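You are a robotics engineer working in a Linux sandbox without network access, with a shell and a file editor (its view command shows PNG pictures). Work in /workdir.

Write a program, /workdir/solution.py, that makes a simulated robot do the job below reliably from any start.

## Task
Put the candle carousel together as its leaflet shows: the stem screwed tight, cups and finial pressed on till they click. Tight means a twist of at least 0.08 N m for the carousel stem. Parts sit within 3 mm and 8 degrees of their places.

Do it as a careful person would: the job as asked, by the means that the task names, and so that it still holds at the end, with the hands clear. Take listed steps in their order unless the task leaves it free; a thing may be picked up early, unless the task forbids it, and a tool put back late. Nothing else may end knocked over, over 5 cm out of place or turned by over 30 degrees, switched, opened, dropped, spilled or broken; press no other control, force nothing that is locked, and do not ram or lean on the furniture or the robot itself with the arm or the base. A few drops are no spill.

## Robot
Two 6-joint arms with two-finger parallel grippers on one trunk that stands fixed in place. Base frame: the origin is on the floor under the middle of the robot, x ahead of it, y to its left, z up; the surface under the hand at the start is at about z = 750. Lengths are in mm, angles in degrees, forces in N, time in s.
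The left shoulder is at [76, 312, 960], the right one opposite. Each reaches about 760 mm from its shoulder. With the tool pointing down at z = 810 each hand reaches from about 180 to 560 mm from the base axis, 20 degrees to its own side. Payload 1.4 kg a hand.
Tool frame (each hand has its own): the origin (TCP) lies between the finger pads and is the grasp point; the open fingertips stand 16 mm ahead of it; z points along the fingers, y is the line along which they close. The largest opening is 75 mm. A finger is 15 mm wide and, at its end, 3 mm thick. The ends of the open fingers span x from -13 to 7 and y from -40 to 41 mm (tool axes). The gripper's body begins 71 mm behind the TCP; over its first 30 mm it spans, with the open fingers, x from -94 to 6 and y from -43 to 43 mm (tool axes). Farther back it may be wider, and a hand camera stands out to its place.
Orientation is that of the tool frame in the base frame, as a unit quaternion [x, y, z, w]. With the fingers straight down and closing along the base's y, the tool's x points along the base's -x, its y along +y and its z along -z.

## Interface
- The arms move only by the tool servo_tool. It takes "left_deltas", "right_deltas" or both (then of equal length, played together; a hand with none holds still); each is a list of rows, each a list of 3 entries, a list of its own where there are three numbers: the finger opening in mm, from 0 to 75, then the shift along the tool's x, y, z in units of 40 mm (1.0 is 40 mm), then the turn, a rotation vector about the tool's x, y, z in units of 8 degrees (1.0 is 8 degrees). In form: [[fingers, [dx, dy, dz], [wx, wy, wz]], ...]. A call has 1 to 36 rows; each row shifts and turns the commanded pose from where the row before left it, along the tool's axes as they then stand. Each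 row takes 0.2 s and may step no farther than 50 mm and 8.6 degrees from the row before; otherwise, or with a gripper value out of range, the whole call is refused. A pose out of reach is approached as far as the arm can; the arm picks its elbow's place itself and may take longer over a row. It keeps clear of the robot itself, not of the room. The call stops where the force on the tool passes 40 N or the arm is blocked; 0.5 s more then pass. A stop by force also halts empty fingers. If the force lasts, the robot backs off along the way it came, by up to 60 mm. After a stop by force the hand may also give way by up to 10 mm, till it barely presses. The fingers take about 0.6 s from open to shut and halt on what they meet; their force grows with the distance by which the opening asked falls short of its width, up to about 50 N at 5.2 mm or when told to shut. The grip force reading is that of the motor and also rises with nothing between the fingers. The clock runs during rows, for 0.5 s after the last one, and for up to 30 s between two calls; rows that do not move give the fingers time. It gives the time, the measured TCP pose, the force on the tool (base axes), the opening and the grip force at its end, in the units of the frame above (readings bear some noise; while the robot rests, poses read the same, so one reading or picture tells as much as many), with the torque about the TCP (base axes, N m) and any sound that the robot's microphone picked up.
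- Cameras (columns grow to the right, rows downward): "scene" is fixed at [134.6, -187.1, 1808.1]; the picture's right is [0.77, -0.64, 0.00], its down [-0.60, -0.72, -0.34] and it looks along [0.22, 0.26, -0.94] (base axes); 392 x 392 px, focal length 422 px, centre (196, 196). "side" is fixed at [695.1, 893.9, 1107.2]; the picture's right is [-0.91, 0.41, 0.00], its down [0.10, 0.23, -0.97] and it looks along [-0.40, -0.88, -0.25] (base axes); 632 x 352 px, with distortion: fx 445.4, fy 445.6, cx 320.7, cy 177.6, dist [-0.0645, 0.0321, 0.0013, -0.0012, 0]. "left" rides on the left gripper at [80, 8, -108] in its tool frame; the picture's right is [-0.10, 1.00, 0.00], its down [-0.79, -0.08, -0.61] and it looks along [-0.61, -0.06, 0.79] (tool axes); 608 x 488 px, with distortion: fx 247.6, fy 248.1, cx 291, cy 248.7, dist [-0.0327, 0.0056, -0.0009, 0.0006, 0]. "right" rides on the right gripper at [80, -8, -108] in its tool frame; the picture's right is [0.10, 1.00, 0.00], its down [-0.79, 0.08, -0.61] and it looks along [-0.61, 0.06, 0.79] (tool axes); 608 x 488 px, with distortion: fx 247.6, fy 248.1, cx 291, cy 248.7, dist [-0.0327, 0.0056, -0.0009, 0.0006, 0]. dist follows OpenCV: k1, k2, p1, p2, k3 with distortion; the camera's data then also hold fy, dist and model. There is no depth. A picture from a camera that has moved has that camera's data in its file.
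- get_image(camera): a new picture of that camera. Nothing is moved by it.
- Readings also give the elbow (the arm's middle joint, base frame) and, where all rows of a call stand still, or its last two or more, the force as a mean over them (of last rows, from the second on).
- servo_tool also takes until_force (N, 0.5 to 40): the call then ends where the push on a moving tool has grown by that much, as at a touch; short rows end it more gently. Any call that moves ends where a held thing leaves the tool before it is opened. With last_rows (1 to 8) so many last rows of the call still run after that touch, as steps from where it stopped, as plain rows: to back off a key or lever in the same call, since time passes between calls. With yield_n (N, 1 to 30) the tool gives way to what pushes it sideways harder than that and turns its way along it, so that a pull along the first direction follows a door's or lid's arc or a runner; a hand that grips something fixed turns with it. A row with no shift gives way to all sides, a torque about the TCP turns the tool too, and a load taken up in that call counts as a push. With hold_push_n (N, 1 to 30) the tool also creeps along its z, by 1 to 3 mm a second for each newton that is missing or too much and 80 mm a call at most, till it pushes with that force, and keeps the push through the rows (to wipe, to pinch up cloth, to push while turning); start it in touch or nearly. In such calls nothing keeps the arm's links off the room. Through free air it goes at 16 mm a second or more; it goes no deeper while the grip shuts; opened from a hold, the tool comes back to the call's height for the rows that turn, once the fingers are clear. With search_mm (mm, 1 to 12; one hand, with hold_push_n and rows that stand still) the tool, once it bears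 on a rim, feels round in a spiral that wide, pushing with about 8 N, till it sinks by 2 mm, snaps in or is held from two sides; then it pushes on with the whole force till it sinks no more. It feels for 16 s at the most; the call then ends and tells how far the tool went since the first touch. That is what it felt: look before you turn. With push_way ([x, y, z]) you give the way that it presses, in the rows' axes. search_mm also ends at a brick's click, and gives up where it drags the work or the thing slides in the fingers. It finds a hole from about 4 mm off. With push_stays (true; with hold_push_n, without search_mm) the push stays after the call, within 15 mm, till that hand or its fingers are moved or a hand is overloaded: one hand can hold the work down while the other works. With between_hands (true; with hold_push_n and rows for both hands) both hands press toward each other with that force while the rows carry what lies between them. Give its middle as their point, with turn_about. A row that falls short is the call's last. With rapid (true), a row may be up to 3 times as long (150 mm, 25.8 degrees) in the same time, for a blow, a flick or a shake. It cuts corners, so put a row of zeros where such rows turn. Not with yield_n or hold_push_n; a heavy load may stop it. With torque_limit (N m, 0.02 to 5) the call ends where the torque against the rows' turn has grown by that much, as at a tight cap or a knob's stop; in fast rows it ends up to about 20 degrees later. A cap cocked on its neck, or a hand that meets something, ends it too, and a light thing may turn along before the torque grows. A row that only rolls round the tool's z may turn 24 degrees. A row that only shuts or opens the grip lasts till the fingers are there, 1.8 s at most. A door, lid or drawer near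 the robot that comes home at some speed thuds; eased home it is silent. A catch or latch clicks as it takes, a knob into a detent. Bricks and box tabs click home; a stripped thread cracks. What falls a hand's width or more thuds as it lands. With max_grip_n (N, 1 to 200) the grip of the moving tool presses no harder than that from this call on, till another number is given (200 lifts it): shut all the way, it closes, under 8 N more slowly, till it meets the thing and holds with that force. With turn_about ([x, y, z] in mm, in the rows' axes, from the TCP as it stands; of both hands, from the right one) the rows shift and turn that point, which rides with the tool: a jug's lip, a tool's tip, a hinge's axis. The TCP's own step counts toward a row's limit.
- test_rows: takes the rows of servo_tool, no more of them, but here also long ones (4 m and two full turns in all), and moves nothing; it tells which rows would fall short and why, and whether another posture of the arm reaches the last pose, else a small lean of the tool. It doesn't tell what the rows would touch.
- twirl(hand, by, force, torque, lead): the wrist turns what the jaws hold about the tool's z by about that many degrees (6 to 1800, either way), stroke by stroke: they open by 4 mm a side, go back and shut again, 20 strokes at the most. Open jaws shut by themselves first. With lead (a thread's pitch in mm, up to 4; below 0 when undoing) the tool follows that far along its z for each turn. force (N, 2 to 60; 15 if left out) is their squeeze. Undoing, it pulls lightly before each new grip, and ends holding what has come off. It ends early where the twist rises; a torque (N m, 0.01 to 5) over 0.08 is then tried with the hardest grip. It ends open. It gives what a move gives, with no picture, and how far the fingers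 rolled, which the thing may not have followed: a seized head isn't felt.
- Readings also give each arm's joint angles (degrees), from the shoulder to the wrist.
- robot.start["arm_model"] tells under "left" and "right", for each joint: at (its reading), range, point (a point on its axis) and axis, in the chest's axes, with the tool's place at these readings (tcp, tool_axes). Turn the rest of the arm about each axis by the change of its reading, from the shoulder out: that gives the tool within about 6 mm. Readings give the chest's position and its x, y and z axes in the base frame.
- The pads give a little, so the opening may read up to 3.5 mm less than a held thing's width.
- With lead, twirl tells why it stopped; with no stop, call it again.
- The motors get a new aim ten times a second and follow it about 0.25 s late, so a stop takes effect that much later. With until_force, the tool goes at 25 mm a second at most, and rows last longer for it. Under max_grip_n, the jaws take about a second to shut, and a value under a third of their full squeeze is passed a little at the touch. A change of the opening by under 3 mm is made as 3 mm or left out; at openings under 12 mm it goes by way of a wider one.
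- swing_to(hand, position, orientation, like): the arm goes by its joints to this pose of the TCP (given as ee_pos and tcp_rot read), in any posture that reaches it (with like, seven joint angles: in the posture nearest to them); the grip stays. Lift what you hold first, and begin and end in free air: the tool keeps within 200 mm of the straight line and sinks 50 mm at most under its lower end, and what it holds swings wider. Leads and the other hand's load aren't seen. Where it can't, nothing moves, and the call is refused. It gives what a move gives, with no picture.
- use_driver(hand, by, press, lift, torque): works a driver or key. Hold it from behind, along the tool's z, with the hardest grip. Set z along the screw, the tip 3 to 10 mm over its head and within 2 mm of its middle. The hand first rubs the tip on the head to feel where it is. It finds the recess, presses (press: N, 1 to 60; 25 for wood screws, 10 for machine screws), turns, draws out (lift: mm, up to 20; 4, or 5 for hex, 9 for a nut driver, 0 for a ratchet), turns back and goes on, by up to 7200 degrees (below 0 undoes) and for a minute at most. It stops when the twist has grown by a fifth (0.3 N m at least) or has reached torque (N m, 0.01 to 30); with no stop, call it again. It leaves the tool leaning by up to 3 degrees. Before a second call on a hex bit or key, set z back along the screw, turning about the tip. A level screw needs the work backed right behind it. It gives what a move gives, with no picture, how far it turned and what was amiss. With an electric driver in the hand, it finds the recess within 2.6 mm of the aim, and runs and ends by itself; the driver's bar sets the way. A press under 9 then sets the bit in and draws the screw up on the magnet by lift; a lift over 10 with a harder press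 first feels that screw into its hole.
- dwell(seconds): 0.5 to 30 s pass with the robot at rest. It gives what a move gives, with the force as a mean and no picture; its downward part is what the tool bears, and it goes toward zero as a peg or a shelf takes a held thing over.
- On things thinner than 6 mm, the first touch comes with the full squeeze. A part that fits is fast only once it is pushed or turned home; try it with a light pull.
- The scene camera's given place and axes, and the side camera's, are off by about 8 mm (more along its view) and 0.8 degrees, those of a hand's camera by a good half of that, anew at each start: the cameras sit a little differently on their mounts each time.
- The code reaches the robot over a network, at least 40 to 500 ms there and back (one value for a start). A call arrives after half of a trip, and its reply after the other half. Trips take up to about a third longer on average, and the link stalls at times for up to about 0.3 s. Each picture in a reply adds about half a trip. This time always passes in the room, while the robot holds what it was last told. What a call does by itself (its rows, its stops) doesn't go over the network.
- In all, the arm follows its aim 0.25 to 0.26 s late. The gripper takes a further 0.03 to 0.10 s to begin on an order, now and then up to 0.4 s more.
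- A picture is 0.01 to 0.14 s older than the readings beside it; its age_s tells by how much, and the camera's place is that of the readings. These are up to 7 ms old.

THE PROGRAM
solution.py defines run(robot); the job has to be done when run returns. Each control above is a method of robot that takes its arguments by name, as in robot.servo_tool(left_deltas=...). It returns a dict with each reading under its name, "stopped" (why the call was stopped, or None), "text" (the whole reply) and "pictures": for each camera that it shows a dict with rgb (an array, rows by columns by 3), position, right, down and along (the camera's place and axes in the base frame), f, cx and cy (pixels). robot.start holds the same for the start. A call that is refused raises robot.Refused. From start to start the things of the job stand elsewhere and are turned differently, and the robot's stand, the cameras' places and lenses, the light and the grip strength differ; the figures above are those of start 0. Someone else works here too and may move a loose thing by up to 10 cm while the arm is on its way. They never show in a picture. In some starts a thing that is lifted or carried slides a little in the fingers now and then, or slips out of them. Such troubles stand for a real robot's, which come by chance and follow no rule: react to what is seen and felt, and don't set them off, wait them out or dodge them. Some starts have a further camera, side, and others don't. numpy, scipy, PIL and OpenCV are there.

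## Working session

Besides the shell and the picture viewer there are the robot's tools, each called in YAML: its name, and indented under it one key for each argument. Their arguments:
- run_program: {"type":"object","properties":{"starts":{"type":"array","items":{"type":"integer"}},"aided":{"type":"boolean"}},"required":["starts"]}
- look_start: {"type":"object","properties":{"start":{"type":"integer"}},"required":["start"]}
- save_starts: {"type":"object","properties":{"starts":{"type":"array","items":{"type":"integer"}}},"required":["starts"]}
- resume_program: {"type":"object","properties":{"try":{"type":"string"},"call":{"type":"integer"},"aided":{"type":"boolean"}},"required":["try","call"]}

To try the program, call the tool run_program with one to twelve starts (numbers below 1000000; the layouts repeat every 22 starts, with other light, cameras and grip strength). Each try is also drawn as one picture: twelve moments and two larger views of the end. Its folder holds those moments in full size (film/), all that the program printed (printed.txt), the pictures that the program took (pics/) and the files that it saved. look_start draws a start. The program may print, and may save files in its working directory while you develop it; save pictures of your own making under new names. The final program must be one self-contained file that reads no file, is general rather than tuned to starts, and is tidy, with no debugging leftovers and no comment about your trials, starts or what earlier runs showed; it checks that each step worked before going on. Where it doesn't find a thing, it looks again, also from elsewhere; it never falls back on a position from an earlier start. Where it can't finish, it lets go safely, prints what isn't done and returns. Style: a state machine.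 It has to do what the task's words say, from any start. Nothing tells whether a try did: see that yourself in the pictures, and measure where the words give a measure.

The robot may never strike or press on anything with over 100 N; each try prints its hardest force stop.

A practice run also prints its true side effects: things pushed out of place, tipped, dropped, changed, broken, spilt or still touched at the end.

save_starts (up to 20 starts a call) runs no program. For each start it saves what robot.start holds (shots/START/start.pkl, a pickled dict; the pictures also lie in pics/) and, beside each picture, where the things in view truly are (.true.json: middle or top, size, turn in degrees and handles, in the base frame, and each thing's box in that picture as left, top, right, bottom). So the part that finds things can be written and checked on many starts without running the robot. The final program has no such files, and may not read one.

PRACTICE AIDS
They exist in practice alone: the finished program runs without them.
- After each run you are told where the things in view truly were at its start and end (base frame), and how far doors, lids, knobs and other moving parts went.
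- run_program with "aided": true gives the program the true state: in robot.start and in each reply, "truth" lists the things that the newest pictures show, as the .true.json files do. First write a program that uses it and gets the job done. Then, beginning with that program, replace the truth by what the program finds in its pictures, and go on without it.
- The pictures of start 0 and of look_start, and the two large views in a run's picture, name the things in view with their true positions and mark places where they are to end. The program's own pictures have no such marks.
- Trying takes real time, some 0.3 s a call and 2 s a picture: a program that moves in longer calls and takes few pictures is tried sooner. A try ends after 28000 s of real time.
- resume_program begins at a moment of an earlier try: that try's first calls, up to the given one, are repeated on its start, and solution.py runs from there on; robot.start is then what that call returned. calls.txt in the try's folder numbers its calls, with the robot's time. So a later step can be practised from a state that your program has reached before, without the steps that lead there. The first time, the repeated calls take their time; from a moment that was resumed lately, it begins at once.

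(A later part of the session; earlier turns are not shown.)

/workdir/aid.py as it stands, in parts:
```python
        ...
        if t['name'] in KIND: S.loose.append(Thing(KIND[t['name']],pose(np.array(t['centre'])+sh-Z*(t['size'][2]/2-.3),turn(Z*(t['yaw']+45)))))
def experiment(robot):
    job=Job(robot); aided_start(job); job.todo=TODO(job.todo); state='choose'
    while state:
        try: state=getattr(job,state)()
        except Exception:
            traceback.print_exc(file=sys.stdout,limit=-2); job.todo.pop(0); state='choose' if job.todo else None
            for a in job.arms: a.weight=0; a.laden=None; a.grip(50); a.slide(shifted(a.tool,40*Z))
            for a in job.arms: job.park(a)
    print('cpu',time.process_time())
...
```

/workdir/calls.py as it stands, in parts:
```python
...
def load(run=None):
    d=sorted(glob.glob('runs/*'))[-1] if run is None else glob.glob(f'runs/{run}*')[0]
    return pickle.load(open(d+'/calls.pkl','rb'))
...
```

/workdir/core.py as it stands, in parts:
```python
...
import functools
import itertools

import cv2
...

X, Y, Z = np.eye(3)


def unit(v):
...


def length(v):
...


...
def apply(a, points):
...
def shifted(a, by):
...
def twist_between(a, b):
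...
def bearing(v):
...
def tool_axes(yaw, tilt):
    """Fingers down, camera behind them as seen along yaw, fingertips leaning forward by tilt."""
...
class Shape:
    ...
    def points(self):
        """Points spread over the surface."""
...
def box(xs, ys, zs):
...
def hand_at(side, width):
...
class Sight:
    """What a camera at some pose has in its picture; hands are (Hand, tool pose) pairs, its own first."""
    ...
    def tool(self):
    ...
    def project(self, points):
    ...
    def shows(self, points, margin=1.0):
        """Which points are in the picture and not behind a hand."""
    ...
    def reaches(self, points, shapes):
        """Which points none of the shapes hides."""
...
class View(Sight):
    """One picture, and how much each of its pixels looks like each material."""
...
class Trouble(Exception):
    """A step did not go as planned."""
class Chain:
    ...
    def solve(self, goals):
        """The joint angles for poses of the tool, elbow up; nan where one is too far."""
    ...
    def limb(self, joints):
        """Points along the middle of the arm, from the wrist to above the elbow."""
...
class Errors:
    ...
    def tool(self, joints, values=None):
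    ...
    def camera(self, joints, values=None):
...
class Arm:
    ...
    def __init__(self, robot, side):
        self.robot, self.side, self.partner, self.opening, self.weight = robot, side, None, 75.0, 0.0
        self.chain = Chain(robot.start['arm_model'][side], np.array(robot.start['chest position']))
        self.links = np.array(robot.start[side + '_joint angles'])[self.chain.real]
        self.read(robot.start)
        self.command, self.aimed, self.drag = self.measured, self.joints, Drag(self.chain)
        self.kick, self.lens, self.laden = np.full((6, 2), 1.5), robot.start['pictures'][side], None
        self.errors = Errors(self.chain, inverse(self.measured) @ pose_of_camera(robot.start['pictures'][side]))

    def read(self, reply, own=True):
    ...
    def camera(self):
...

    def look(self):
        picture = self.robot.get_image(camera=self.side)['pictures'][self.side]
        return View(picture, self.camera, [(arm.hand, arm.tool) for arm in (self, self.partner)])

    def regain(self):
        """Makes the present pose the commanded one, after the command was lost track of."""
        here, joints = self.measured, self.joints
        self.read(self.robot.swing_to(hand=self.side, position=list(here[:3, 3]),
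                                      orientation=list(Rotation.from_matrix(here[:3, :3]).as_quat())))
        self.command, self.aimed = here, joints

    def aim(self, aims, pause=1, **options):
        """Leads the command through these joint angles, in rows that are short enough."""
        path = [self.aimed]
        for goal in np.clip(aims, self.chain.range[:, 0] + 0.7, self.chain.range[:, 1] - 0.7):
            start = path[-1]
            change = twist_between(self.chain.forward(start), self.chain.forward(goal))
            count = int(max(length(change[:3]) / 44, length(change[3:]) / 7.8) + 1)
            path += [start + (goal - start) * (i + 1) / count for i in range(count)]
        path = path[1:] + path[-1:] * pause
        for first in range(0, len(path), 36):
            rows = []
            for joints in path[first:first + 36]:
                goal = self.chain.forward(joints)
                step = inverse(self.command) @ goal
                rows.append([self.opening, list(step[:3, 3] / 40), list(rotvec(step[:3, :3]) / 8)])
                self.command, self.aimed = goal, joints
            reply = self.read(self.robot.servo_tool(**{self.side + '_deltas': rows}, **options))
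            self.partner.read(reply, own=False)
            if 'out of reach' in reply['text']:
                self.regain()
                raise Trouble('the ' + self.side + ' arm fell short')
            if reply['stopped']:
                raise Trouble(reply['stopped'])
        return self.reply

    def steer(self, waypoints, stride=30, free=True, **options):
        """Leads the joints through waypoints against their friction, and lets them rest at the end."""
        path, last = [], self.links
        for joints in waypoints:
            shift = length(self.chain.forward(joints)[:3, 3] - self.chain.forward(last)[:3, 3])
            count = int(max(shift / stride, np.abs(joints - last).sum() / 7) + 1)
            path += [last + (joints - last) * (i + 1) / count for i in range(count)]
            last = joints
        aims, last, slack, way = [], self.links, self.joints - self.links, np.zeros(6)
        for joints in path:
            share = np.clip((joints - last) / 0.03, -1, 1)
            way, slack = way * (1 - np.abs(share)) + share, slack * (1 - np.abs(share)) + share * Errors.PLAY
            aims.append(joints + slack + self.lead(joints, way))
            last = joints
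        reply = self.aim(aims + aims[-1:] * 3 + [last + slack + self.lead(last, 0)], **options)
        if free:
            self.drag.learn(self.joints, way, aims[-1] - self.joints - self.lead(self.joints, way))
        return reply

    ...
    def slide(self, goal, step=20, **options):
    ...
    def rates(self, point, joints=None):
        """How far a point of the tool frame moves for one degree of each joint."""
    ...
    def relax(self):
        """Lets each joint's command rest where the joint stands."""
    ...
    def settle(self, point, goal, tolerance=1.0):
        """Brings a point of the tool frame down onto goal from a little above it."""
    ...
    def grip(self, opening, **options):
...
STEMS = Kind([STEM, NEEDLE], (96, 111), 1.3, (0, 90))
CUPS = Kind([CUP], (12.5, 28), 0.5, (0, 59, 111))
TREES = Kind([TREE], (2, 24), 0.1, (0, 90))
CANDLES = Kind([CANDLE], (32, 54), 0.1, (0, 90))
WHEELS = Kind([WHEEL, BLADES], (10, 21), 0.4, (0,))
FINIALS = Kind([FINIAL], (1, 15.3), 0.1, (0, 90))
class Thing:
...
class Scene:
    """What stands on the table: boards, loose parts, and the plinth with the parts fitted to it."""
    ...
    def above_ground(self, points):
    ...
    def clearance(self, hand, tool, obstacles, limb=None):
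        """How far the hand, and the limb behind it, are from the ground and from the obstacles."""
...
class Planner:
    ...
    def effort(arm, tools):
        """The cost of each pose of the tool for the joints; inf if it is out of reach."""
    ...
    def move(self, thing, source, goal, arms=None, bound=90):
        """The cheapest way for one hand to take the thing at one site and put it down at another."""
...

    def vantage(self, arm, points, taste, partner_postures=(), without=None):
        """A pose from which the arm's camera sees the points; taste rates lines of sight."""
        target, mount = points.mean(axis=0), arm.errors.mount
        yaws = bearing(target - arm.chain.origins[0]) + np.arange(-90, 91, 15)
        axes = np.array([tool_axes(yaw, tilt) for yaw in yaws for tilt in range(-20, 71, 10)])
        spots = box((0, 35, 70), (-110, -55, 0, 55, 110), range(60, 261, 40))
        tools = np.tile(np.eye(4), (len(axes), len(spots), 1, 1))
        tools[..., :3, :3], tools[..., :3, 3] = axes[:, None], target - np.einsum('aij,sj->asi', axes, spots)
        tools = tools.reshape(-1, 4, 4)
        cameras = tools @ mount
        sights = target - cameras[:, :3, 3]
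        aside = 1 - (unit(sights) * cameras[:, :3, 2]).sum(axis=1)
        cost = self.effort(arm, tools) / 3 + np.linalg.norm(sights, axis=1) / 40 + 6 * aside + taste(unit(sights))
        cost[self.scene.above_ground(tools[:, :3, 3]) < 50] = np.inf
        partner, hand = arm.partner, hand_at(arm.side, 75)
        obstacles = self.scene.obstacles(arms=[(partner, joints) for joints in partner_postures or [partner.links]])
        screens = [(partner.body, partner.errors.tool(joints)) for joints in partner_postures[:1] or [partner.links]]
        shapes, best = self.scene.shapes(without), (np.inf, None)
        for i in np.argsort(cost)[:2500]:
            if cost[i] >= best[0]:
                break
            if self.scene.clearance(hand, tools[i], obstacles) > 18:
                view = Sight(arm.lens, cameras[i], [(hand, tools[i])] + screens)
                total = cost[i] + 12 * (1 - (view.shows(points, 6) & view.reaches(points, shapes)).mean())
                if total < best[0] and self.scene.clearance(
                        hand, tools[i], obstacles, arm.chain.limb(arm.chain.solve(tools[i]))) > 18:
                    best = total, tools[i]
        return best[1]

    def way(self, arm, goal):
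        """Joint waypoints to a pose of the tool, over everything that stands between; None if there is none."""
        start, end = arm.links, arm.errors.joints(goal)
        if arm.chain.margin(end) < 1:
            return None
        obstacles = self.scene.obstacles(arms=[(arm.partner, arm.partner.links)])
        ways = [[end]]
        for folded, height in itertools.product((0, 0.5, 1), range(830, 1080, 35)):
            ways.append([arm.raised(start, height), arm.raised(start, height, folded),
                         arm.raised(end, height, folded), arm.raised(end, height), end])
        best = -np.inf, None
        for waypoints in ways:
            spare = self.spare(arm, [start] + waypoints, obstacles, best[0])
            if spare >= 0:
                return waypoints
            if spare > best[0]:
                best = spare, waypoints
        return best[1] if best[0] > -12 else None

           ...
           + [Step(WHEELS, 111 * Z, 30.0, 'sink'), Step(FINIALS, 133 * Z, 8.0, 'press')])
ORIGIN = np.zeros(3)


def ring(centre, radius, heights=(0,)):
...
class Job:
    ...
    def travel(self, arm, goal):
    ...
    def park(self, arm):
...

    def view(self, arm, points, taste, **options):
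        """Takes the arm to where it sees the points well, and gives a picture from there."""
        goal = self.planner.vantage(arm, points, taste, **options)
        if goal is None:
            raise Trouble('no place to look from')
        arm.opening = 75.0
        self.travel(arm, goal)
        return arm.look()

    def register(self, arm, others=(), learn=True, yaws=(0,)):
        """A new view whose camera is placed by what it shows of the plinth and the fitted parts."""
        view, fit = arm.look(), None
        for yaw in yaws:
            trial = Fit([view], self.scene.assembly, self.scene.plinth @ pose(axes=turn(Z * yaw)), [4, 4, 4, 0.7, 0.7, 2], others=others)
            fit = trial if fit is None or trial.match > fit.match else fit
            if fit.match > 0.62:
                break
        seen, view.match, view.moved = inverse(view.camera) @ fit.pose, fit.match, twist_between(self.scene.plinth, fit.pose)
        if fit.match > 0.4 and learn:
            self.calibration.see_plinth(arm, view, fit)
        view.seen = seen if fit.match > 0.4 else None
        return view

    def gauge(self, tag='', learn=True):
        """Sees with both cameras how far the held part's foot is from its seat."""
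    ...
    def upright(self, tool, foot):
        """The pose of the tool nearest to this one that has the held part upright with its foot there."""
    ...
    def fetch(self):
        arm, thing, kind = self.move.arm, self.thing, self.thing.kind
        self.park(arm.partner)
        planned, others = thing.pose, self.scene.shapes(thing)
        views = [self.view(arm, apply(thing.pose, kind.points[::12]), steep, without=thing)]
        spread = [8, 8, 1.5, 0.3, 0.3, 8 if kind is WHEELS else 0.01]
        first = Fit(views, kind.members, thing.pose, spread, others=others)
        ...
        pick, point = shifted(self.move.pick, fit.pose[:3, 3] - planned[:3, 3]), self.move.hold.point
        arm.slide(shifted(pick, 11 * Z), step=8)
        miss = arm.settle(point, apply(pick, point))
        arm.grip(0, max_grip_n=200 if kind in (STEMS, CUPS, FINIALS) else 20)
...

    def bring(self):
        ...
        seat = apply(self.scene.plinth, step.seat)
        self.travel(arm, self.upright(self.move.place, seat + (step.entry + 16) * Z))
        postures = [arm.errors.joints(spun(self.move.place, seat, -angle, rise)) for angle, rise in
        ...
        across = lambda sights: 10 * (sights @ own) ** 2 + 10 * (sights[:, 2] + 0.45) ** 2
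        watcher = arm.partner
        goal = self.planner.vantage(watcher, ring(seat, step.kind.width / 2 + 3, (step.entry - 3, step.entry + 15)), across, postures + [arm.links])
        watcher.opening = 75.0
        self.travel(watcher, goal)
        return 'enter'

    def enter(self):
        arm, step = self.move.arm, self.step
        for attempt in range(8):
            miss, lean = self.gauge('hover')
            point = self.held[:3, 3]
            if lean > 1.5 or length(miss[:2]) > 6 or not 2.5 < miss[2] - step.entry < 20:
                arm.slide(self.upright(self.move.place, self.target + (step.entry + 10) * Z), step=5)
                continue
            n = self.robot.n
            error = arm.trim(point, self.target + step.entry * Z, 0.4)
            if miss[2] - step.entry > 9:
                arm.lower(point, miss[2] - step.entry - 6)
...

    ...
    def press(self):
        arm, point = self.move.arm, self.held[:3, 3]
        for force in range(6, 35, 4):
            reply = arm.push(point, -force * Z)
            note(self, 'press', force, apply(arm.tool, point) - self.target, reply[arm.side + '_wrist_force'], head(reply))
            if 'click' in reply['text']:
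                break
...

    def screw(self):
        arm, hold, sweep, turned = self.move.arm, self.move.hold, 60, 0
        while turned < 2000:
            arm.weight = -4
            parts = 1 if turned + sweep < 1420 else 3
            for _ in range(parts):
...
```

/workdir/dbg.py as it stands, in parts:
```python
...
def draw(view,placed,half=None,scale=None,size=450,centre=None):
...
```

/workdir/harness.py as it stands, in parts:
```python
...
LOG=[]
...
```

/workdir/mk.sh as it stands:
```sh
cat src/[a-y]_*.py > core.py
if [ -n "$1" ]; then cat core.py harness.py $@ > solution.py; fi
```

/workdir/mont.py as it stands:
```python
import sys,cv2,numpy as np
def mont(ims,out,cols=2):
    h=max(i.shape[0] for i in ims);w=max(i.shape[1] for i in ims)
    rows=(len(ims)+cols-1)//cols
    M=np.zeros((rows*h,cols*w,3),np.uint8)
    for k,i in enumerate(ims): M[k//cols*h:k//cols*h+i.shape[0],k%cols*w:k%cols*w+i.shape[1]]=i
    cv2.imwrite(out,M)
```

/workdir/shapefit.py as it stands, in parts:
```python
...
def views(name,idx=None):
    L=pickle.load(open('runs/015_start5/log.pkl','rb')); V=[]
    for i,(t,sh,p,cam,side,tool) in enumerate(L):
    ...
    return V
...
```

```bash
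cd /workdir; grep -B1 swing runs/027*/calls.txt; python - <<'E'
def sub(p,a,b,cnt=1):
    s=open(p).read(); assert a in s,(p,a); open(p,'w').write(s.replace(a,b) if cnt==0 else s.replace(a,b,cnt))
def between(p,a,b,new):
    s=open(p).read(); i=s.index(a); j=s.index(b,i) if b else len(s); open(p,'w').write(s[:i]+new+s[j:])
open('ed.py','w').write('''def sub(p,a,b):
    p='src/'+p+'.py' if '.' not in p else p
    s=open(p).read(); assert a in s,(p,a); open(p,'w').write(s.replace(a,b))
def between(p,a,b,new):
    p='src/'+p+'.py' if '.' not in p else p
    s=open(p).read(); i=s.index(a); j=s.index(b,i+1) if b else len(s); open(p,'w').write(s[:i]+new+s[j:])
''')
from ed import *
between('d_arm',"    def regain(self)","    def aim(self",'''    def regain(self):
        """Makes the present pose the commanded one: rows are relative, and their small errors add up."""
        here, joints, self.moves = self.measured, self.joints, 0
        try:
            self.read(self.robot.swing_to(hand=self.side, position=list(here[:3, 3]),
                                          orientation=list(Rotation.from_matrix(here[:3, :3]).as_quat())))
        except self.robot.Refused:
            return
        self.command, self.aimed = here, joints

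''')
sub('d_arm',"self.robot, self.side, self.partner, self.opening, self.weight = robot, side, None, 75.0, 0.0","self.robot, self.side, self.partner, self.opening, self.weight, self.moves = robot, side, None, 75.0, 0.0, 0")
sub('d_arm',"            self.partner.read(reply, own=False)\n","            self.partner.read(reply, own=False)\n            self.moves += 1\n")
sub('d_arm','''        path, last = [], self.links
        for joints in waypoints:''','''        if free and self.moves > 20 and np.abs(waypoints[-1] - self.links).max() > 10:
            self.regain()
        path, last = [], self.links
        for joints in waypoints:''')
sub('d_arm',"np.abs(joints - last).sum() / 7) + 1)","np.abs(joints - last).max() / 5) + 1)")
sub('d_arm',"    def look(self):",'''    def over(self, tool, height):
        """The pose from which the shoulder alone lowers the tool by a height to the given one."""
        joints = self.errors.joints(tool)
        return self.errors.tool(joints + np.eye(6)[1] * height / self.rates(ORIGIN, joints)[1, 2])

    def look(self):''')
sub('a_geom',"X, Y, Z = np.eye(3)\n","X, Y, Z = np.eye(3)\nORIGIN = np.zeros(3)\n")
sub('h_job',"ORIGIN = np.zeros(3)\n","")
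between('g_plan',"    def vantage(self","    def way(self",'''    def vantage(self, arm, points, taste, partner_postures=(), without=None):
        """The way to a pose from which the arm's camera sees the points; taste rates lines of sight."""
        target, mount = points.mean(axis=0), arm.errors.mount
        yaws = bearing(target - arm.chain.origins[0]) + np.arange(-90, 91, 15)
        axes = np.array([tool_axes(yaw, tilt) for yaw in yaws for tilt in range(-20, 71, 10)])
        spots = box((0, 35, 70), (-110, -55, 0, 55, 110), range(60, 261, 40))
        tools = np.tile(np.eye(4), (len(axes), len(spots), 1, 1))
        tools[..., :3, :3], tools[..., :3, 3] = axes[:, None], target - np.einsum('aij,sj->asi', axes, spots)
        tools = tools.reshape(-1, 4, 4)
        cameras = tools @ mount
        sights = target - cameras[:, :3, 3]
        aside = 1 - (unit(sights) * cameras[:, :3, 2]).sum(axis=1)
        cost = self.effort(arm, tools) / 3 + np.linalg.norm(sights, axis=1) / 40 + 6 * aside + taste(unit(sights))
        cost[self.scene.above_ground(tools[:, :3, 3]) < 50] = np.inf
        partner, hand = arm.partner, hand_at(arm.side, 75)
        obstacles = self.scene.obstacles(arms=[(partner, joints) for joints in partner_postures or [partner.links]])
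        screens = [(partner.body, partner.errors.tool(joints)) for joints in partner_postures[:1] or [partner.links]]
        shapes, queue, tried = self.scene.shapes(without), [(cost[i], False, i) for i in np.argsort(cost)[:3000]], []
        while queue and np.isfinite(queue[0][0]) and len(tried) < 8:
            total, rated, i = heapq.heappop(queue)
            if not rated:
                if self.scene.clearance(hand, tools[i], obstacles, arm.chain.limb(arm.chain.solve(tools[i]))) > 18:
                    view = Sight(arm.lens, cameras[i], [(hand, tools[i])] + screens)
                    hidden = 1 - (view.shows(points, 6) & view.reaches(points, shapes)).mean()
                    heapq.heappush(queue, (total + 12 * hidden, True, i))
            elif all(length(tools[i, :3, 3] - place) > 50 for place in tried):
                way = self.way(arm, tools[i], -4)
                if way is not None:
                    return way
                tried.append(tools[i, :3, 3])
        return None

''')
sub('g_plan',"def way(self, arm, goal):","def way(self, arm, goal, least=-12):")
sub('g_plan',"best = -np.inf, None\n        for waypoints in ways","best = least, None\n        for waypoints in ways")
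sub('g_plan',"return best[1] if best[0] > -12 else None","return best[1]")
sub('a_geom',"import itertools\n","import heapq\nimport itertools\n")
between('h_job',"    def view(self","    def register(",'''    def peer(self, arm, points, taste, **options):
        """Takes the arm to where it sees the points well."""
        way = self.planner.vantage(arm, points, taste, **options)
        if way is None:
            raise Trouble('no place to look from')
        arm.opening = 75.0
        arm.steer(way)

    def view(self, arm, points, taste, **options):
        self.peer(arm, points, taste, **options)
        return arm.look()

''')
between('h_job',"        watcher = arm.partner\n","        return 'enter'",'''        self.peer(arm.partner, ring(seat, step.kind.width / 2 + 3, (step.entry - 3, step.entry + 15)), across, partner_postures=postures + [arm.links])
''')
sub('h_job',"self.travel(arm, self.upright(self.move.place, seat + (step.entry + 16) * Z))","self.travel(arm, arm.over(self.upright(self.move.place, seat + step.entry * Z), 16))")
sub('h_job',"arm.slide(shifted(pick, 11 * Z), step=8)\n        miss = arm.settle(point, apply(pick, point))","arm.slide(arm.over(pick, 8), step=8)\n        miss = arm.settle(point, apply(pick, point), 1.4)")
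between('h_job',"    def enter(self","            n = self.robot.n",'''    def enter(self):
        arm, step = self.move.arm, self.step
        for attempt in range(8):
            miss, lean = self.gauge('hover')
            point, above = self.held[:3, 3], miss[2] - step.entry
            goal = arm.over(self.upright(self.move.place, self.target + step.entry * Z), np.clip(above, 6, 16))
            off = twist_between(arm.tool @ self.held, goal @ self.held)
            if length(off[:3]) > 8 or length(off[3:5]) > 2.5 or above < 2.5:
                arm.slide(arm.over(self.upright(self.move.place, self.target + step.entry * Z), 11), step=5)
                continue
''')
sub('h_job',"if 'click' in reply['text']:","if 'heard' in reply['text']:")
sub('h_job',"for force in range(6, 35, 4):","for force in range(8, 35, 4):")
sub('aid.py',"def experiment(robot):",'''def snapshot(job,state):
    S=job.scene; th=lambda t:(t.kind.name,t.pose)
    A=[{**{k:getattr(a,k) for k in('links','joints','measured','command','aimed','width','opening','weight','kick','moves')},'err':a.errors.values,'mount':a.errors.mount,'drag':(a.drag.values,a.drag.covers),'laden':a.laden is not None} for a in job.arms]
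    m=job.move
    return pickle.loads(pickle.dumps(dict(n=job.robot.n,state=state,arms=A,plinth=S.plinth,cover=job.calibration.cover,slabs=[(s.pose,s.half) for s in S.slabs],loose=[th(t) for t in S.loose],fitted=[th(t) for t in S.fitted],
      todo=len(job.todo),thing=job.thing and th(job.thing),held=job.held,target=job.target,move=m and (m.cost,m.arm.side,(m.hold.lean,m.hold.height,m.hold.ahead),m.pick,m.place))))
def experiment(robot):''')
sub('aid.py',"        try: state=getattr","        LOG.append(snapshot(job,state))\n        try: state=getattr")
sub('aid.py',"for a in job.arms: a.weight=0; a.laden=None; a.grip(50); a.slide(shifted(a.tool,40*Z))\n            for a in job.arms: job.park(a)","for a in job.arms: a.weight=0; a.laden=None; a.relax(); a.grip(40); a.slide(shifted(a.tool,60*Z))\n            for a in job.arms: job.park(a)")
sub('aid.py',"limit=-2","limit=-1")
sub('h_job',"        while turned < 2000:\n","        while turned < 2000:\n            if turned and SHORT: return 'release'\n")
E
sed -i 's/^TODO=.*/TODO=lambda t:t; SHORT=True/' aid.py; sh mk.sh aid.py
```

```text
103 268.0 s servo_tool
104 269.2 s swing_to
--
106 275.0 s servo_tool
107 276.2 s swing_to
```

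run_program:
  starts: [3]
  aided: true

```text
start 3: the program ran to its end; ended at 1501 s after 659 calls; force stops 1, the hardest at 40 N; side effects: none; picture: runs/028_start3/film.png
truly, at the start (base frame, mm): carousel plinth middle [515.0, 104.0, 766.0], turned -95.0 degrees; carousel candle middle [422.0, 375.0, 798.0], turned 90.0 degrees; carousel candle middle [512.0, 375.0, 798.0], turned 90.0 degrees; carousel candle middle [422.0, 425.0, 798.0], turned 90.0 degrees; carousel candle middle [512.0, 425.0, 798.0], turned 90.0 degrees; wooden fir tree middle [507.0, -225.0, 795.0], turned -90.0 degrees; wooden fir tree middle [427.0, -175.0, 795.0], turned -90.0 degrees; vane wheel middle [467.0, -95.0, 776.0], turned -90.0 degrees; candle cup middle [394.0, 264.0, 780.0], turned 86.0 degrees; candle cup middle [507.0, 260.0, 780.0], turned 90.0 degrees; candle cup middle [427.0, 320.0, 780.0], turned 90.0 degrees; candle cup middle [481.0, 314.0, 780.0], turned -121.0 degrees; carousel stem middle [427.0, -225.0, 836.0], turned -90.0 degrees; finial middle [507.0, -175.0, 781.0], turned -90.0 degrees; candle board middle [467.0, 345.0, 767.0], turned 0.0 degrees; trimmings board middle [467.0, -145.0, 762.0], turned -180.0 degrees
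truly, at the end (base frame, mm): carousel plinth middle [511.0, 103.0, 766.0], turned -97.0 degrees; carousel candle middle [387.0, 216.0, 756.0], turned 114.0 degrees; carousel candle middle [420.0, 38.0, 766.0], turned -164.0 degrees; carousel candle middle [564.0, 145.0, 815.0], turned 80.0 degrees; carousel candle middle [553.0, 50.0, 815.0], turned 29.0 degrees; wooden fir tree middle [507.0, -225.0, 795.0], turned -90.0 degrees; wooden fir tree middle [503.0, 34.0, 799.0], turned 89.0 degrees; vane wheel middle [512.0, 104.0, 894.0], turned -51.0 degrees; candle cup middle [565.0, 146.0, 784.0], turned -109.0 degrees; candle cup middle [554.0, 50.0, 784.0], turned 130.0 degrees; candle cup middle [485.0, 161.0, 786.0], turned -129.0 degrees; candle cup middle [431.0, 340.0, 780.0], turned -120.0 degrees; carousel stem middle [511.0, 103.0, 844.0], turned -85.0 degrees; finial middle [512.0, 104.0, 922.0], turned -75.0 degrees; candle board middle [467.0, 345.0, 767.0], turned 0.0 degrees; trimmings board middle [467.0, -145.0, 762.0], turned 180.0 degrees
```

```bash
cd /workdir; tail -n +9 $(ls -d runs/* | tail -1)/out.txt | sed 's/ P \[.*//; s/ yaw [-0-9.]*//; s/  */ /g' | cut -c1-170 | head -150
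```

```text
shift [-6.13 1.81 -0. ]
15 choose stem [ 420.87 -223.19 821.3 ] l c5 l60 a2 -54/59>6/59 
19 seen [ 3.55 -1.37 0.71] 0.76 [ 0.19 -0.34 -0.36] 0.47 T [427, -225, 836] -90 0
24 grip 1.4 23.0 52.3 
29 hover m [0.91 0.82 0.75] miss [ 5.62 0.84 21.64] lean [-1.46 1.09] own [-3. -4. 1.1] T [519, 106, 862] -28 2
36 trim 0.25 7 [ 1.73 -0.9 15.04] 
43 landed m [0.79 0.78 0.75] miss [-0.48 -1.25 8.75] lean [0.45 0.9 ] own [-1.4 1.5 -0.7] T [515, 104, 851] -29 1
47 hover m [0.85 0.81 0.75] miss [-3.01 0.24 12.49] lean [1.53 0.33] own [ 0.5 -0.2 1.7] T [514, 104, 854] -28 1
50 hover m [0.87 0.78 0.72] miss [ 0.69 -2.57 15.64] lean [-0.75 0.71] own [0.8 0.7 0.7] T [515, 102, 856] -27 1
53 trim 0.07 3 [ 1.91 -1.33 16.81] 
57 landed m [0.78 0.76 0.75] miss [-0.49 0.82 6.74] lean [-0.31 0.05] own [-1.2 0.7 -1. ] T [514, 104, 848] -27 0
59 turned 60 0.73 [-3.55 -0.98 -0.22 -0.29 -0.11 -1.88] 0.0 T [511, 103, 844] -85 0
72 released 
73 choose cup [387.87 265.81 780.3 ] l c11 l-10 a7 110/9>-86/10 
77 seen [-2.59 -5.99 1.25] 0.96 [-0.05 -0.01 0.32] 0.48 T [394, 264, 780] 86 0
83 grip 2.1 16.7 51.9 
89 hover m [0.64 0.78 0.56] miss [ 6.02 -3.41 22.34] lean [ 0.19 -1.29] own [ 1. -1.4 2.2] T [570, 142, 807] -108 3
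99 trim 0.25 10 [ 4.2 -0.65 20.2 ] 
106 landed m [0.67 0.74 0.52] miss [-0.17 0.65 5.9 ] lean [ 2.39 -3.62] own [-0.5 -0.2 -1.2] T [565, 146, 790] -108 3
110 hover m [0.67 0.77 0.44] miss [ 1.92 0.19 15.45] lean [ 2.16 -3.68] own [ 0.4 -0.1 0.7] T [567, 145, 800] -108 3
113 hover m [0.62 0.77 0.49] miss [ 3.11 1.72 15.37] lean [-1.05 0.22] own [-0.6 -1.7 -0.1] T [567, 147, 800] -108 4
117 trim 0.22 4 [ 3.94 -0.56 17.78] 
124 landed m [0.6 0.72 0.64] miss [-0.34 -0.67 5.92] lean [0.07 0.68] own [-0. 0.6 -0.8] T [564, 145, 790] -108 3
128 hover m [0.61 0.75 0.57] miss [-0.26 0.07 10.87] lean [0.13 0.36] own [ 0.2 -0.2 0.9] T [564, 146, 795] -108 3
133 trim 0.31 5 [ 1.83 -0.11 10.99] 
137 landed m [0.66 0.74 0.57] miss [-0.74 0.35 4.81] lean [0.22 0.14] own [-0.5 0.4 -0.8] T [564, 146, 789] -108 2
138 press 8 [-1.48 1.33 -0.5 ] [0.7, -0.6, 6.6] 
139 press 12 [-2.76 1.7 -2.46] [-1.6, 0.3, 12.5] 
140 press 16 [-3.04 1.88 -4.34] [2.0, -1.0, 16.7] heard: snap 
142 pressed m [0.65 0.69 0.49] miss [-0.15 0.06 0.05] lean [0.48 0.14] own [-3. 2. -4.3] T [564, 146, 784] -109 2
148 released 
149 choose cup [420.87 321.81 780.3 ] l c10 l-10 a7 95/9>-106/10 
155 seen [-0.79 -3.28 -0.08] 0.98 [-0.47 0.25 -1.28] 0.98 T [427, 320, 780] 90 0
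161 grip 1.4 17.8 52.2 
Traceback (most recent call last):
 File "solution.py", line 741, in aim
 raise Trouble('the ' + self.side + ' arm fell short')
<run_path>.Trouble: the right arm fell short
176 choose cup [474.87 315.81 780.3 ] l c10 l0 a7 0/0>0/0 
180 seen [-0.9 -0.27 0. ] 0.0 [-0.78 0.47 -0.03] 0.0 T [431, 340, 780] -120 0
185 grip 1.5 0.0 40.2 
191 hover m [0.55 0.7 0. ] miss [ 2.32 -9.52 20.08] lean [-2.2 1.09] own [1.6 2.4 0.8] T [484, 161, 786] -127 25
195 trim 0.26 4 [ 2.58 -1.7 14.97] 
201 landed m [0.5 0.76 0.01] miss [-0.55 0.82 3.48] lean [-1.16 -1.94] own [-0.4 -0.3 1.3] T [484, 161, 786] -127 25
202 press 8 [-13.65 4.17 -15.22] [0.6, 0.1, 1.2] 
203 press 12 [-18.12 4.49 -22.48] [0.7, -0.5, 10.8] 
204 press 16 [-18.22 4.39 -23.47] [0.1, -0.4, 16.8] 
205 press 20 [-18.9 4.21 -24.25] [0.3, 1.2, 21.6] 
206 press 24 [-19.1 4.14 -25.04] [-0.6, 1.6, 25.8] 
207 press 28 [-22. 6.21 -28.88] [-1.3, 0.3, 28.5] 
Traceback (most recent call last):
 File "solution.py", line 743, in aim
 raise Trouble(reply['stopped'])
<run_path>.Trouble: stopped in row 5 (left hand): the arm was blocked (hand on something outside); the commanded pose is now the measured one
216 choose cup [500.87 261.81 780.3 ] l c16 l40 a10 -5/40>33/39 
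221 seen [-0.01 -1.64 -2.06] 0.98 [-0.61 -1.8 1.7 ] 0.57 T [507, 260, 780] 90 0
228 grip 0.4 17.8 52.0 
233 hover m [0.6 0.71 0.62] miss [ 5.48 -5.13 26.46] lean [-2.23 0.96] own [ 0.5 1.3 -1.1] T [558, 45, 811] 129 2
236 trim 0.35 3 [ 3.43 -2.52 21.81] 
241 landed m [0.56 0.67 0.52] miss [-0.23 0.71 5.48] lean [-1.19 -1.01] own [-0.5 0. -1.5] T [553, 51, 790] 129 1
245 hover m [0.63 0.7 0.57] miss [-3.53 2.84 8.1 ] lean [-0.23 -1.49] own [ 0.4 -0.7 1. ] T [550, 53, 792] 129 1
248 hover m [0.65 0.8 0.55] miss [ 1.59 -1.49 14.11] lean [-0.94 1.14] own [-0.6 -1.6 0.3] T [555, 49, 799] 129 1
248 trim 0.38 0 [ 1.59 -1.49 14.11] 
252 landed m [0.6 0.69 0.49] miss [-0.38 0.16 5.32] lean [-0.18 0.36] own [-1.1 -0.5 -0.9] T [553, 50, 790] 129 1
256 hover m [0.63 0.78 0.52] miss [-1.43 0.96 11.42] lean [0. 1.16] own [ 0.2 -0.9 0.6] T [552, 51, 796] 129 1
257 trim 0.36 1 [ 1.22 -0.75 12.03] 
264 landed m [0.58 0.69 0.45] miss [-0.83 0.76 6.05] lean [-0.03 1.39] own [-0.8 -0.2 -1. ] T [553, 51, 790] 130 1
268 hover m [0.67 0.77 0.59] miss [ 0.57 0.3 14.35] lean [-0.42 1.24] own [ 0.7 -0.3 0.9] T [554, 51, 799] 130 1
270 trim 0.22 2 [ 1.32 -1.19 12.25] 
274 landed m [0.58 0.7 0.51] miss [-1.33 0.12 6.3 ] lean [-0.04 1.23] own [-0.8 0.5 -0.8] T [552, 51, 790] 130 1
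278 hover m [0.66 0.76 0.55] miss [-1.05 0.32 13.45] lean [-0.02 1.49] own [ 0.3 -0.2 0.6] T [552, 51, 798] 130 1
280 trim 0.2 2 [ 2.4 -1.83 16.75] 
286 landed m [0.61 0.7 0.48] miss [-0.86 0.56 5.89] lean [0.02 0.87] own [-0.7 -0. -0.7] T [553, 51, 790] 130 1
290 hover m [0.62 0.74 0.54] miss [-0.72 1.01 14.36] lean [-0.3 1.14] own [ 0.3 -0.3 0.8] T [553, 51, 799] 130 1
293 trim 0.37 3 [ 1.8 -1.49 14.94] 
299 landed m [0.59 0.67 0.5 ] miss [-0.63 0.19 4.75] lean [-0.03 0.58] own [-0.2 -0.1 -0.7] T [553, 51, 789] 130 1
300 press 8 [-2.03 -0.23 -1.06] [1.3, 0.1, 7.5] stops so far: 1 
301 press 12 [-2.61 -0.56 -2.66] [1.4, -2.0, 14.7] stops so far: 1 
302 press 16 [-4.04 0.3 -4.83] [-0.2, 1.0, 16.1] heard: snap | stops so far: 1 
304 pressed m [0.58 0.62 0.47] miss [ 0.17 0.16 -0.11] lean [-0.56 -0.06] own [-3.8 0.5 -4.4] T [553, 50, 784] 130 1
310 released stops so far: 1 
311 choose tree [ 420.87 -173.19 795.3 ] l c13 l50 a10 -54/50>-16/49 
316 seen [ 4.65 -5.96 0.26] 0.85 [-0.19 0.16 0.27] 0.4 T [427, -175, 795] -90 0
Traceback (most recent call last):
 File "solution.py", line 743, in aim
 raise Trouble(reply['stopped'])
<run_path>.Trouble: stopped in row 4 (left hand): the force on the tool passed its limit at 40 N (the readings are from after the stop); the commanded pose is now the mea
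328 choose tree [ 425.46 -178.81 795.83] r c12 l-30 a10 -75/30>103/29 
332 seen [-5.07 -1.53 -0.23] 0.91 [-0.11 0.08 -0.48] 0.75 T [427, -175, 795] -90 0
340 grip 1.5 24.8 20.0 
347 hover m [0.77 0.49 0.68] miss [ 9.75 -1.39 30.3 ] lean [-2.22 -1.47] own [-3. 3.4 3.2] T [512, 32, 829] 89 3
357 trim 0.29 10 [ 3.69 1.38 24.96] 
361 landed m [0.74 0.48 0.76] miss [-0.52 -0.73 5.91] lean [ 1.61 -1.83] own [-0.5 -0.4 0.2] T [503, 33, 805] 89 2
365 sunk m [0.66 0.48 0.78] miss [-0.53 -0.13 0.11] lean [ 0.32 -0.72] own [ 0.2 -0.8 -0.1] T [502, 34, 799] 89 1
369 released stops so far: 2, the hardest at 40 N 
370 choose candle [415.87 426.81 795.8 ] l c6 l-30 a2 -75/29>-86/30 
375 seen [-1.62 -3.58 -1.1 ] 1.0 [-0.11 -0.02 -0.39] 0.91 T [422, 425, 798] 90 0
379 grip 0.6 11.6 16.7 
384 hover m [0.52 0.69 0.81] miss [ 1.6 -8.43 33.08] lean [-2.36 0.33] own [ 0.5 2.3 -0.3] T [565, 138, 848] 78 2
387 hover m [0.65 0.67 0.86] miss [ 4. 3.13 24.54] lean [-0.34 0.64] own [-0.6 -2. 0.3] T [568, 149, 839] 79 1
394 trim 0.27 7 [ 0.29 -0.11 16.69] 
398 landed m [0.61 0.64 0.82] miss [-1.06 0.04 11.83] lean [2.39 2.35] own [-0.6 -0.3 -0.3] T [564, 147, 823] 79 2
402 sunk m [0.57 0.64 0.72] miss [-0.95 -0.31 4.07] lean [0.81 1.45] own [-0.5 0.3 -1. ] T [564, 146, 815] 80 1
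406 sunk m [0.54 0.67 0.69] miss [-1. -0.2 3.53] lean [1.1 1.11] own [-0.6 0.5 -1. ] T [564, 146, 815] 80 1
410 sunk m [0.57 0.67 0.73] miss [-0.87 -0.24 3.77] lean [0.47 0.96] own [ 0.1 0.4 -0.4] T [564, 146, 815] 80 1
414 released stops so far: 2, the hardest at 40 N 
416 choose candle [415.87 376.81 795.8 ] l c5 l-20 a2 -85/19>-106/20 
421 seen [ 0.59 -5.57 -0.42] 0.96 [-0.12 0.09 0.8 ] 0.6 T [422, 375, 798] 90 0
427 grip 1.0 11.9 19.7 
433 hover m [0.79 0.61 0.82] miss [ 6.54 -2.38 35.53] lean [-3.04 1.19] own [1.7 1.8 1. ] T [475, 155, 850] 69 2
438 trim 0.2 5 [ 3.03 -0.45 22.58] 
442 landed m [0.67 0.6 0.71] miss [-0.87 2.09 8.88] lean [-0.06 -0.9 ] own [-0.2 -0.4 0.4] T [469, 159, 823] 69 1
446 sunk m [0.67 0.62 0.78] miss [-5.62 -0.73 6.27] lean [0.79 2.07] own [-0.8 -1.8 -0.7] T [464, 157, 822] 69 2
450 sunk m [0.69 0.61 0.75] miss [-5.29 -1.36 6.5 ] lean [1.05 1.7 ] own [-0.4 -0.2 -0.7] T [465, 156, 822] 69 2
454 sunk m [0.7 0.62 0.78] miss [-5.03 -1.67 6.53] lean [0.58 1.88] own [ 0.5 0.2 -0.1] T [465, 156, 821] 70 2
458 released stops so far: 2, the hardest at 40 N 
460 choose candle [505.87 376.81 795.8 ] l c5 l-20 a2 84/19>43/19 
466 seen [ 1.28 -4.91 -1.37] 0.97 [-0.04 0.03 -0.92] 0.53 T [512, 375, 798] 90 0
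474 grip 1.8 11.6 19.2 
479 hover m [0.57 0.62 0.88] miss [ 2.01 -5.44 35.73] lean [-1.31 1. ] own [ 1.1 1.9 -0.5] T [459, 57, 850] 48 1
495 trim 0.21 16 [ 2.5 -2.2 24.89] 
499 landed m [0.48 0.59 0.8 ] miss [-3.36 2.65 8.28] lean [ 1.51 -1.5 ] own [-0.8 -1. -1. ] T [455, 63, 822] 48 2
503 sunk m [0.44 0.6 0.82] miss [-2.67 0.31 -4.21] lean [ 0.62 -0.42] own [-0.7 -0.4 -1.1] T [455, 62, 810] 48 1
507 released stops so far: 2, the hardest at 40 N 
508 choose candle [505.87 426.81 795.8 ] l c8 l30 a2 14/29>-46/29 
514 seen [ 0.42 -3.7 -1.07] 0.99 [ 0.16 -0.07 -0.73] 0.46 T [512, 425, 798] 90 0
518 grip 1.1 11.6 17.2 
523 hover m [0.49 0.48 0.84] miss [ 2.54 -7.32 37.4 ] lean [-1.6 0.25] own [2.2 0.6 1.4] T [555, 43, 851] 28 2
526 hover m [0.47 0.48 0.81] miss [ 8.28 0.72 31.03] lean [-1.49 0.51] own [-0.7 -2.4 0.2] T [559, 50, 845] 29 2
529 trim 0.34 3 [ 1.13 -0.74 20.81] 
536 landed m [0.39 0.46 0.89] miss [-1.55 -1.63 15.41] lean [0.63 1.12] own [-1.3 -0.7 -0.6] T [552, 49, 830] 29 1
540 hover m [0.4 0.45 0.88] miss [-1.83 -1.6 24.02] lean [0.22 0.13] own [-0.5 -1.2 0.8] T [552, 49, 838] 29 1
550 trim 0.18 10 [ 2.62 -1.26 25.05] 
554 landed m [0.37 0.41 0.54] miss [ 0.52 1.77 13.95] lean [ 0.88 -0.03] own [-1. -0.7 -1.6] T [553, 51, 825] 29 1
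558 hover m [0.38 0.44 0.9 ] miss [ 1.16 2.26 19.41] lean [ 0.72 -0.04] own [ 0. -0.9 0.7] T [553, 50, 832] 29 1
562 trim 0.19 4 [ 1.35 -0.82 20.21] 
569 landed m [0.39 0.44 0.74] miss [-0.95 -2.99 16.04] lean [0.86 0.28] own [-1.2 -0.4 -0.4] T [553, 48, 831] 29 2
573 hover m [0.4 0.45 0.93] miss [-1.8 -1.74 24.16] lean [ 1. -0.55] own [-0.4 -0.8 0.8] T [552, 49, 838] 29 2
581 trim 0.28 8 [ 2.81 -1.24 25.37] 
585 landed m [0.37 0.44 0.34] miss [-0.18 0.95 5.93] lean [ 1.54 -1.07] own [-0.8 -0.9 -1.8] T [554, 50, 821] 29 2
589 sunk m [0.36 0.44 0.25] miss [-0.79 -1.08 -1.31] lean [-0.25 -0.37] own [-0.7 -0.9 -2.1] T [553, 50, 815] 29 1
593 released stops so far: 2, the hardest at 40 N 
594 choose vane wheel [460.87 -93.19 776.3 ] l c16 l50 a10 -45/50>-6/49 
599 seen [ 1.9 -1.58 1.08] 0.76 [-0.14 0.11 0.23] 0.45 T [467, -95, 776] -90 0
605 grip 1.5 14.6 16.6 
610 hover m [0.67 0.59 0.38] miss [ 2.4 0.25 36.71] lean [-1.92 -0.72] own [-1.5 -1.5 1.6] T [514, 105, 932] -51 1
611 trim 0.32 1 [ 0.37 0.14 34.95] 
615 landed m [0.58 0.54 0.42] miss [-0.65 -0.76 21.24] lean [ 0.11 -1.94] own [-1.7 1.3 -0.2] T [511, 104, 917] -51 1
619 sunk m [0.49 0.53 0.45] miss [ 0.87 -0.83 -0.76] lean [-1.03 0.36] own [-1.5 1.5 0.1] T [512, 104, 894] -51 1
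623 released stops so far: 2, the hardest at 40 N 
```

```bash
cd /workdir; d=$(ls -d runs/* | tail -1); tail -n +159 $d/out.txt | sed 's/ P \[.*//; s/ yaw [-0-9.]*//; s/  */ /g' | cut -c1-170; cat > lg.py <<'E'
from dbg import *
import glob
KN={k.name:k for k in (STEMS,CUPS,TREES,CANDLES,WHEELS,FINIALS)}
class Log:
    def __init__(s,run):
        s.d=sorted(glob.glob(f'runs/{run}*'))[0]; s.L=pickle.load(open(s.d+'/log.pkl','rb')); s.files=[f for f in sorted(glob.glob(s.d+'/pics/*.png'),key=lambda f:int(f.split('/')[-1].split('_')[0])) if '/000_' not in f]
        s.notes={e[0]:e for e in s.L if isinstance(e,tuple)}; s.snaps=[e for e in s.L if isinstance(e,dict)]
    def view(s,p,cam,hands):
        v=View({**p,'rgb':cv2.imread(s.files[p['k']])[...,::-1]},cam); v.hands=[(hand_at(sd,round(w)),m) for sd,w,m in hands]; return v
    def get(s,n):
        _,tag,V,kind,part,plinth,fitted=s.notes[n]
        class C: pass
        C.plinth=plinth; S=Scene(C); S.fitted=[Thing(KN[k],p) for k,p in fitted]
        return [s.view(*v) for v in V],KN[kind],part,S
    def show(s,ns,out='v1.png',size=300,cols=4,half=None,all=True):
        ims=[]
        for n in ns:
            V,K,part,S=s.get(n)
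            for v in V:
                c=v.project(apply(part,K.middle*0.5))[0]
                im=draw(v,Thing(K,part).shapes+(S.shapes() if all else []),half=half or 45*250/length(part[:3,3]-v.camera[:3,3]),centre=c,size=size); cv2.putText(im,str(n),(3,15),0,.5,(255,255,255),1); ims.append(im)
        mont(ims,out,cols)
E
python -c "
from lg import *
L=Log('028'); L.show([106,241,402,554,615,max(L.notes)])"; python - <<'E'
from calls import *
_,C=load('028')
for n,name,kw,r in C:
    if 'reach' in r['text'] or r['stopped']: print(n,name,[l for l in r['text'].split('\n') if 'reach' in l or 'stopped' in l],r['right_joint angles'],r['right_ee_pos'],r['left_ee_pos'])
E
```

```text
624 choose finial [ 500.87 -173.19 781.3 ] r c28 l50 a10 14/50>33/49 
629 seen [ 0.98 -2. 0.09] 0.89 [ 0.05 0.81 -0.23] 0.76 T [506, -176, 781] -93 0
635 grip 0.9 14.6 51.8 
640 hover m [0.5 0.34 0.71] miss [-0.75 4.61 26.13] lean [-1.75 -2.31] own [-0.8 -2. 0.9] T [508, 106, 946] -74 2
642 trim 0.25 2 [ 0.18 0.11 16.85] 
647 landed m [0.45 0.34 0.52] miss [0.86 1.02 1.81] lean [-0.84 0.08] own [-1.7 -1.1 -1.2] T [511, 103, 922] -75 1
648 press 8 [ 0.32 0.66 -0.91] [-3.8, -2.4, 8.4] stops so far: 2, the hardest at 40 N 
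Traceback (most recent call last):
 File "solution.py", line 743, in aim
 raise Trouble(reply['stopped'])
<run_path>.Trouble: stopped in row 5 (right hand): the arm was blocked; the commanded pose is now the measured one
cpu 98.500440688
166 servo_tool ["right hand out of reach, approached as far as the arm can: row 1 (row 1: the arm would meet the robot's body; short by 26.0 mm and 3.0 degrees)"] [71.2, 18.2, 0.0, 133.6, -49.7, 125.5, 19.4] [293.0, 122.6, 936.3] [475.0, 150.4, 826.1]
208 servo_tool ['stopped in row 5 (left hand): the arm was blocked (hand on something outside); the commanded pose is now the measured one'] [25.0, -8.0, 0.0, 144.1, -13.5, 62.0, -13.0] [360.3, -83.8, 929.2] [442.7, 59.5, 787.4]
320 servo_tool ['stopped in row 4 (left hand): the force on the tool passed its limit at 40 N (the readings are from after the stop); the commanded pose is now the measured one'] [-21.8, -2.9, 0.0, 104.1, 67.7, 86.2, -16.9] [304.3, -399.5, 990.9] [423.4, -174.8, 790.5]
649 servo_tool ['stopped in row 5 (right hand): the arm was blocked; the commanded pose is now the measured one'] [44.0, 40.3, 0.0, 73.9, 14.6, 99.2, 11.2] [502.8, 102.8, 931.3] [441.7, 198.4, 984.9]
```

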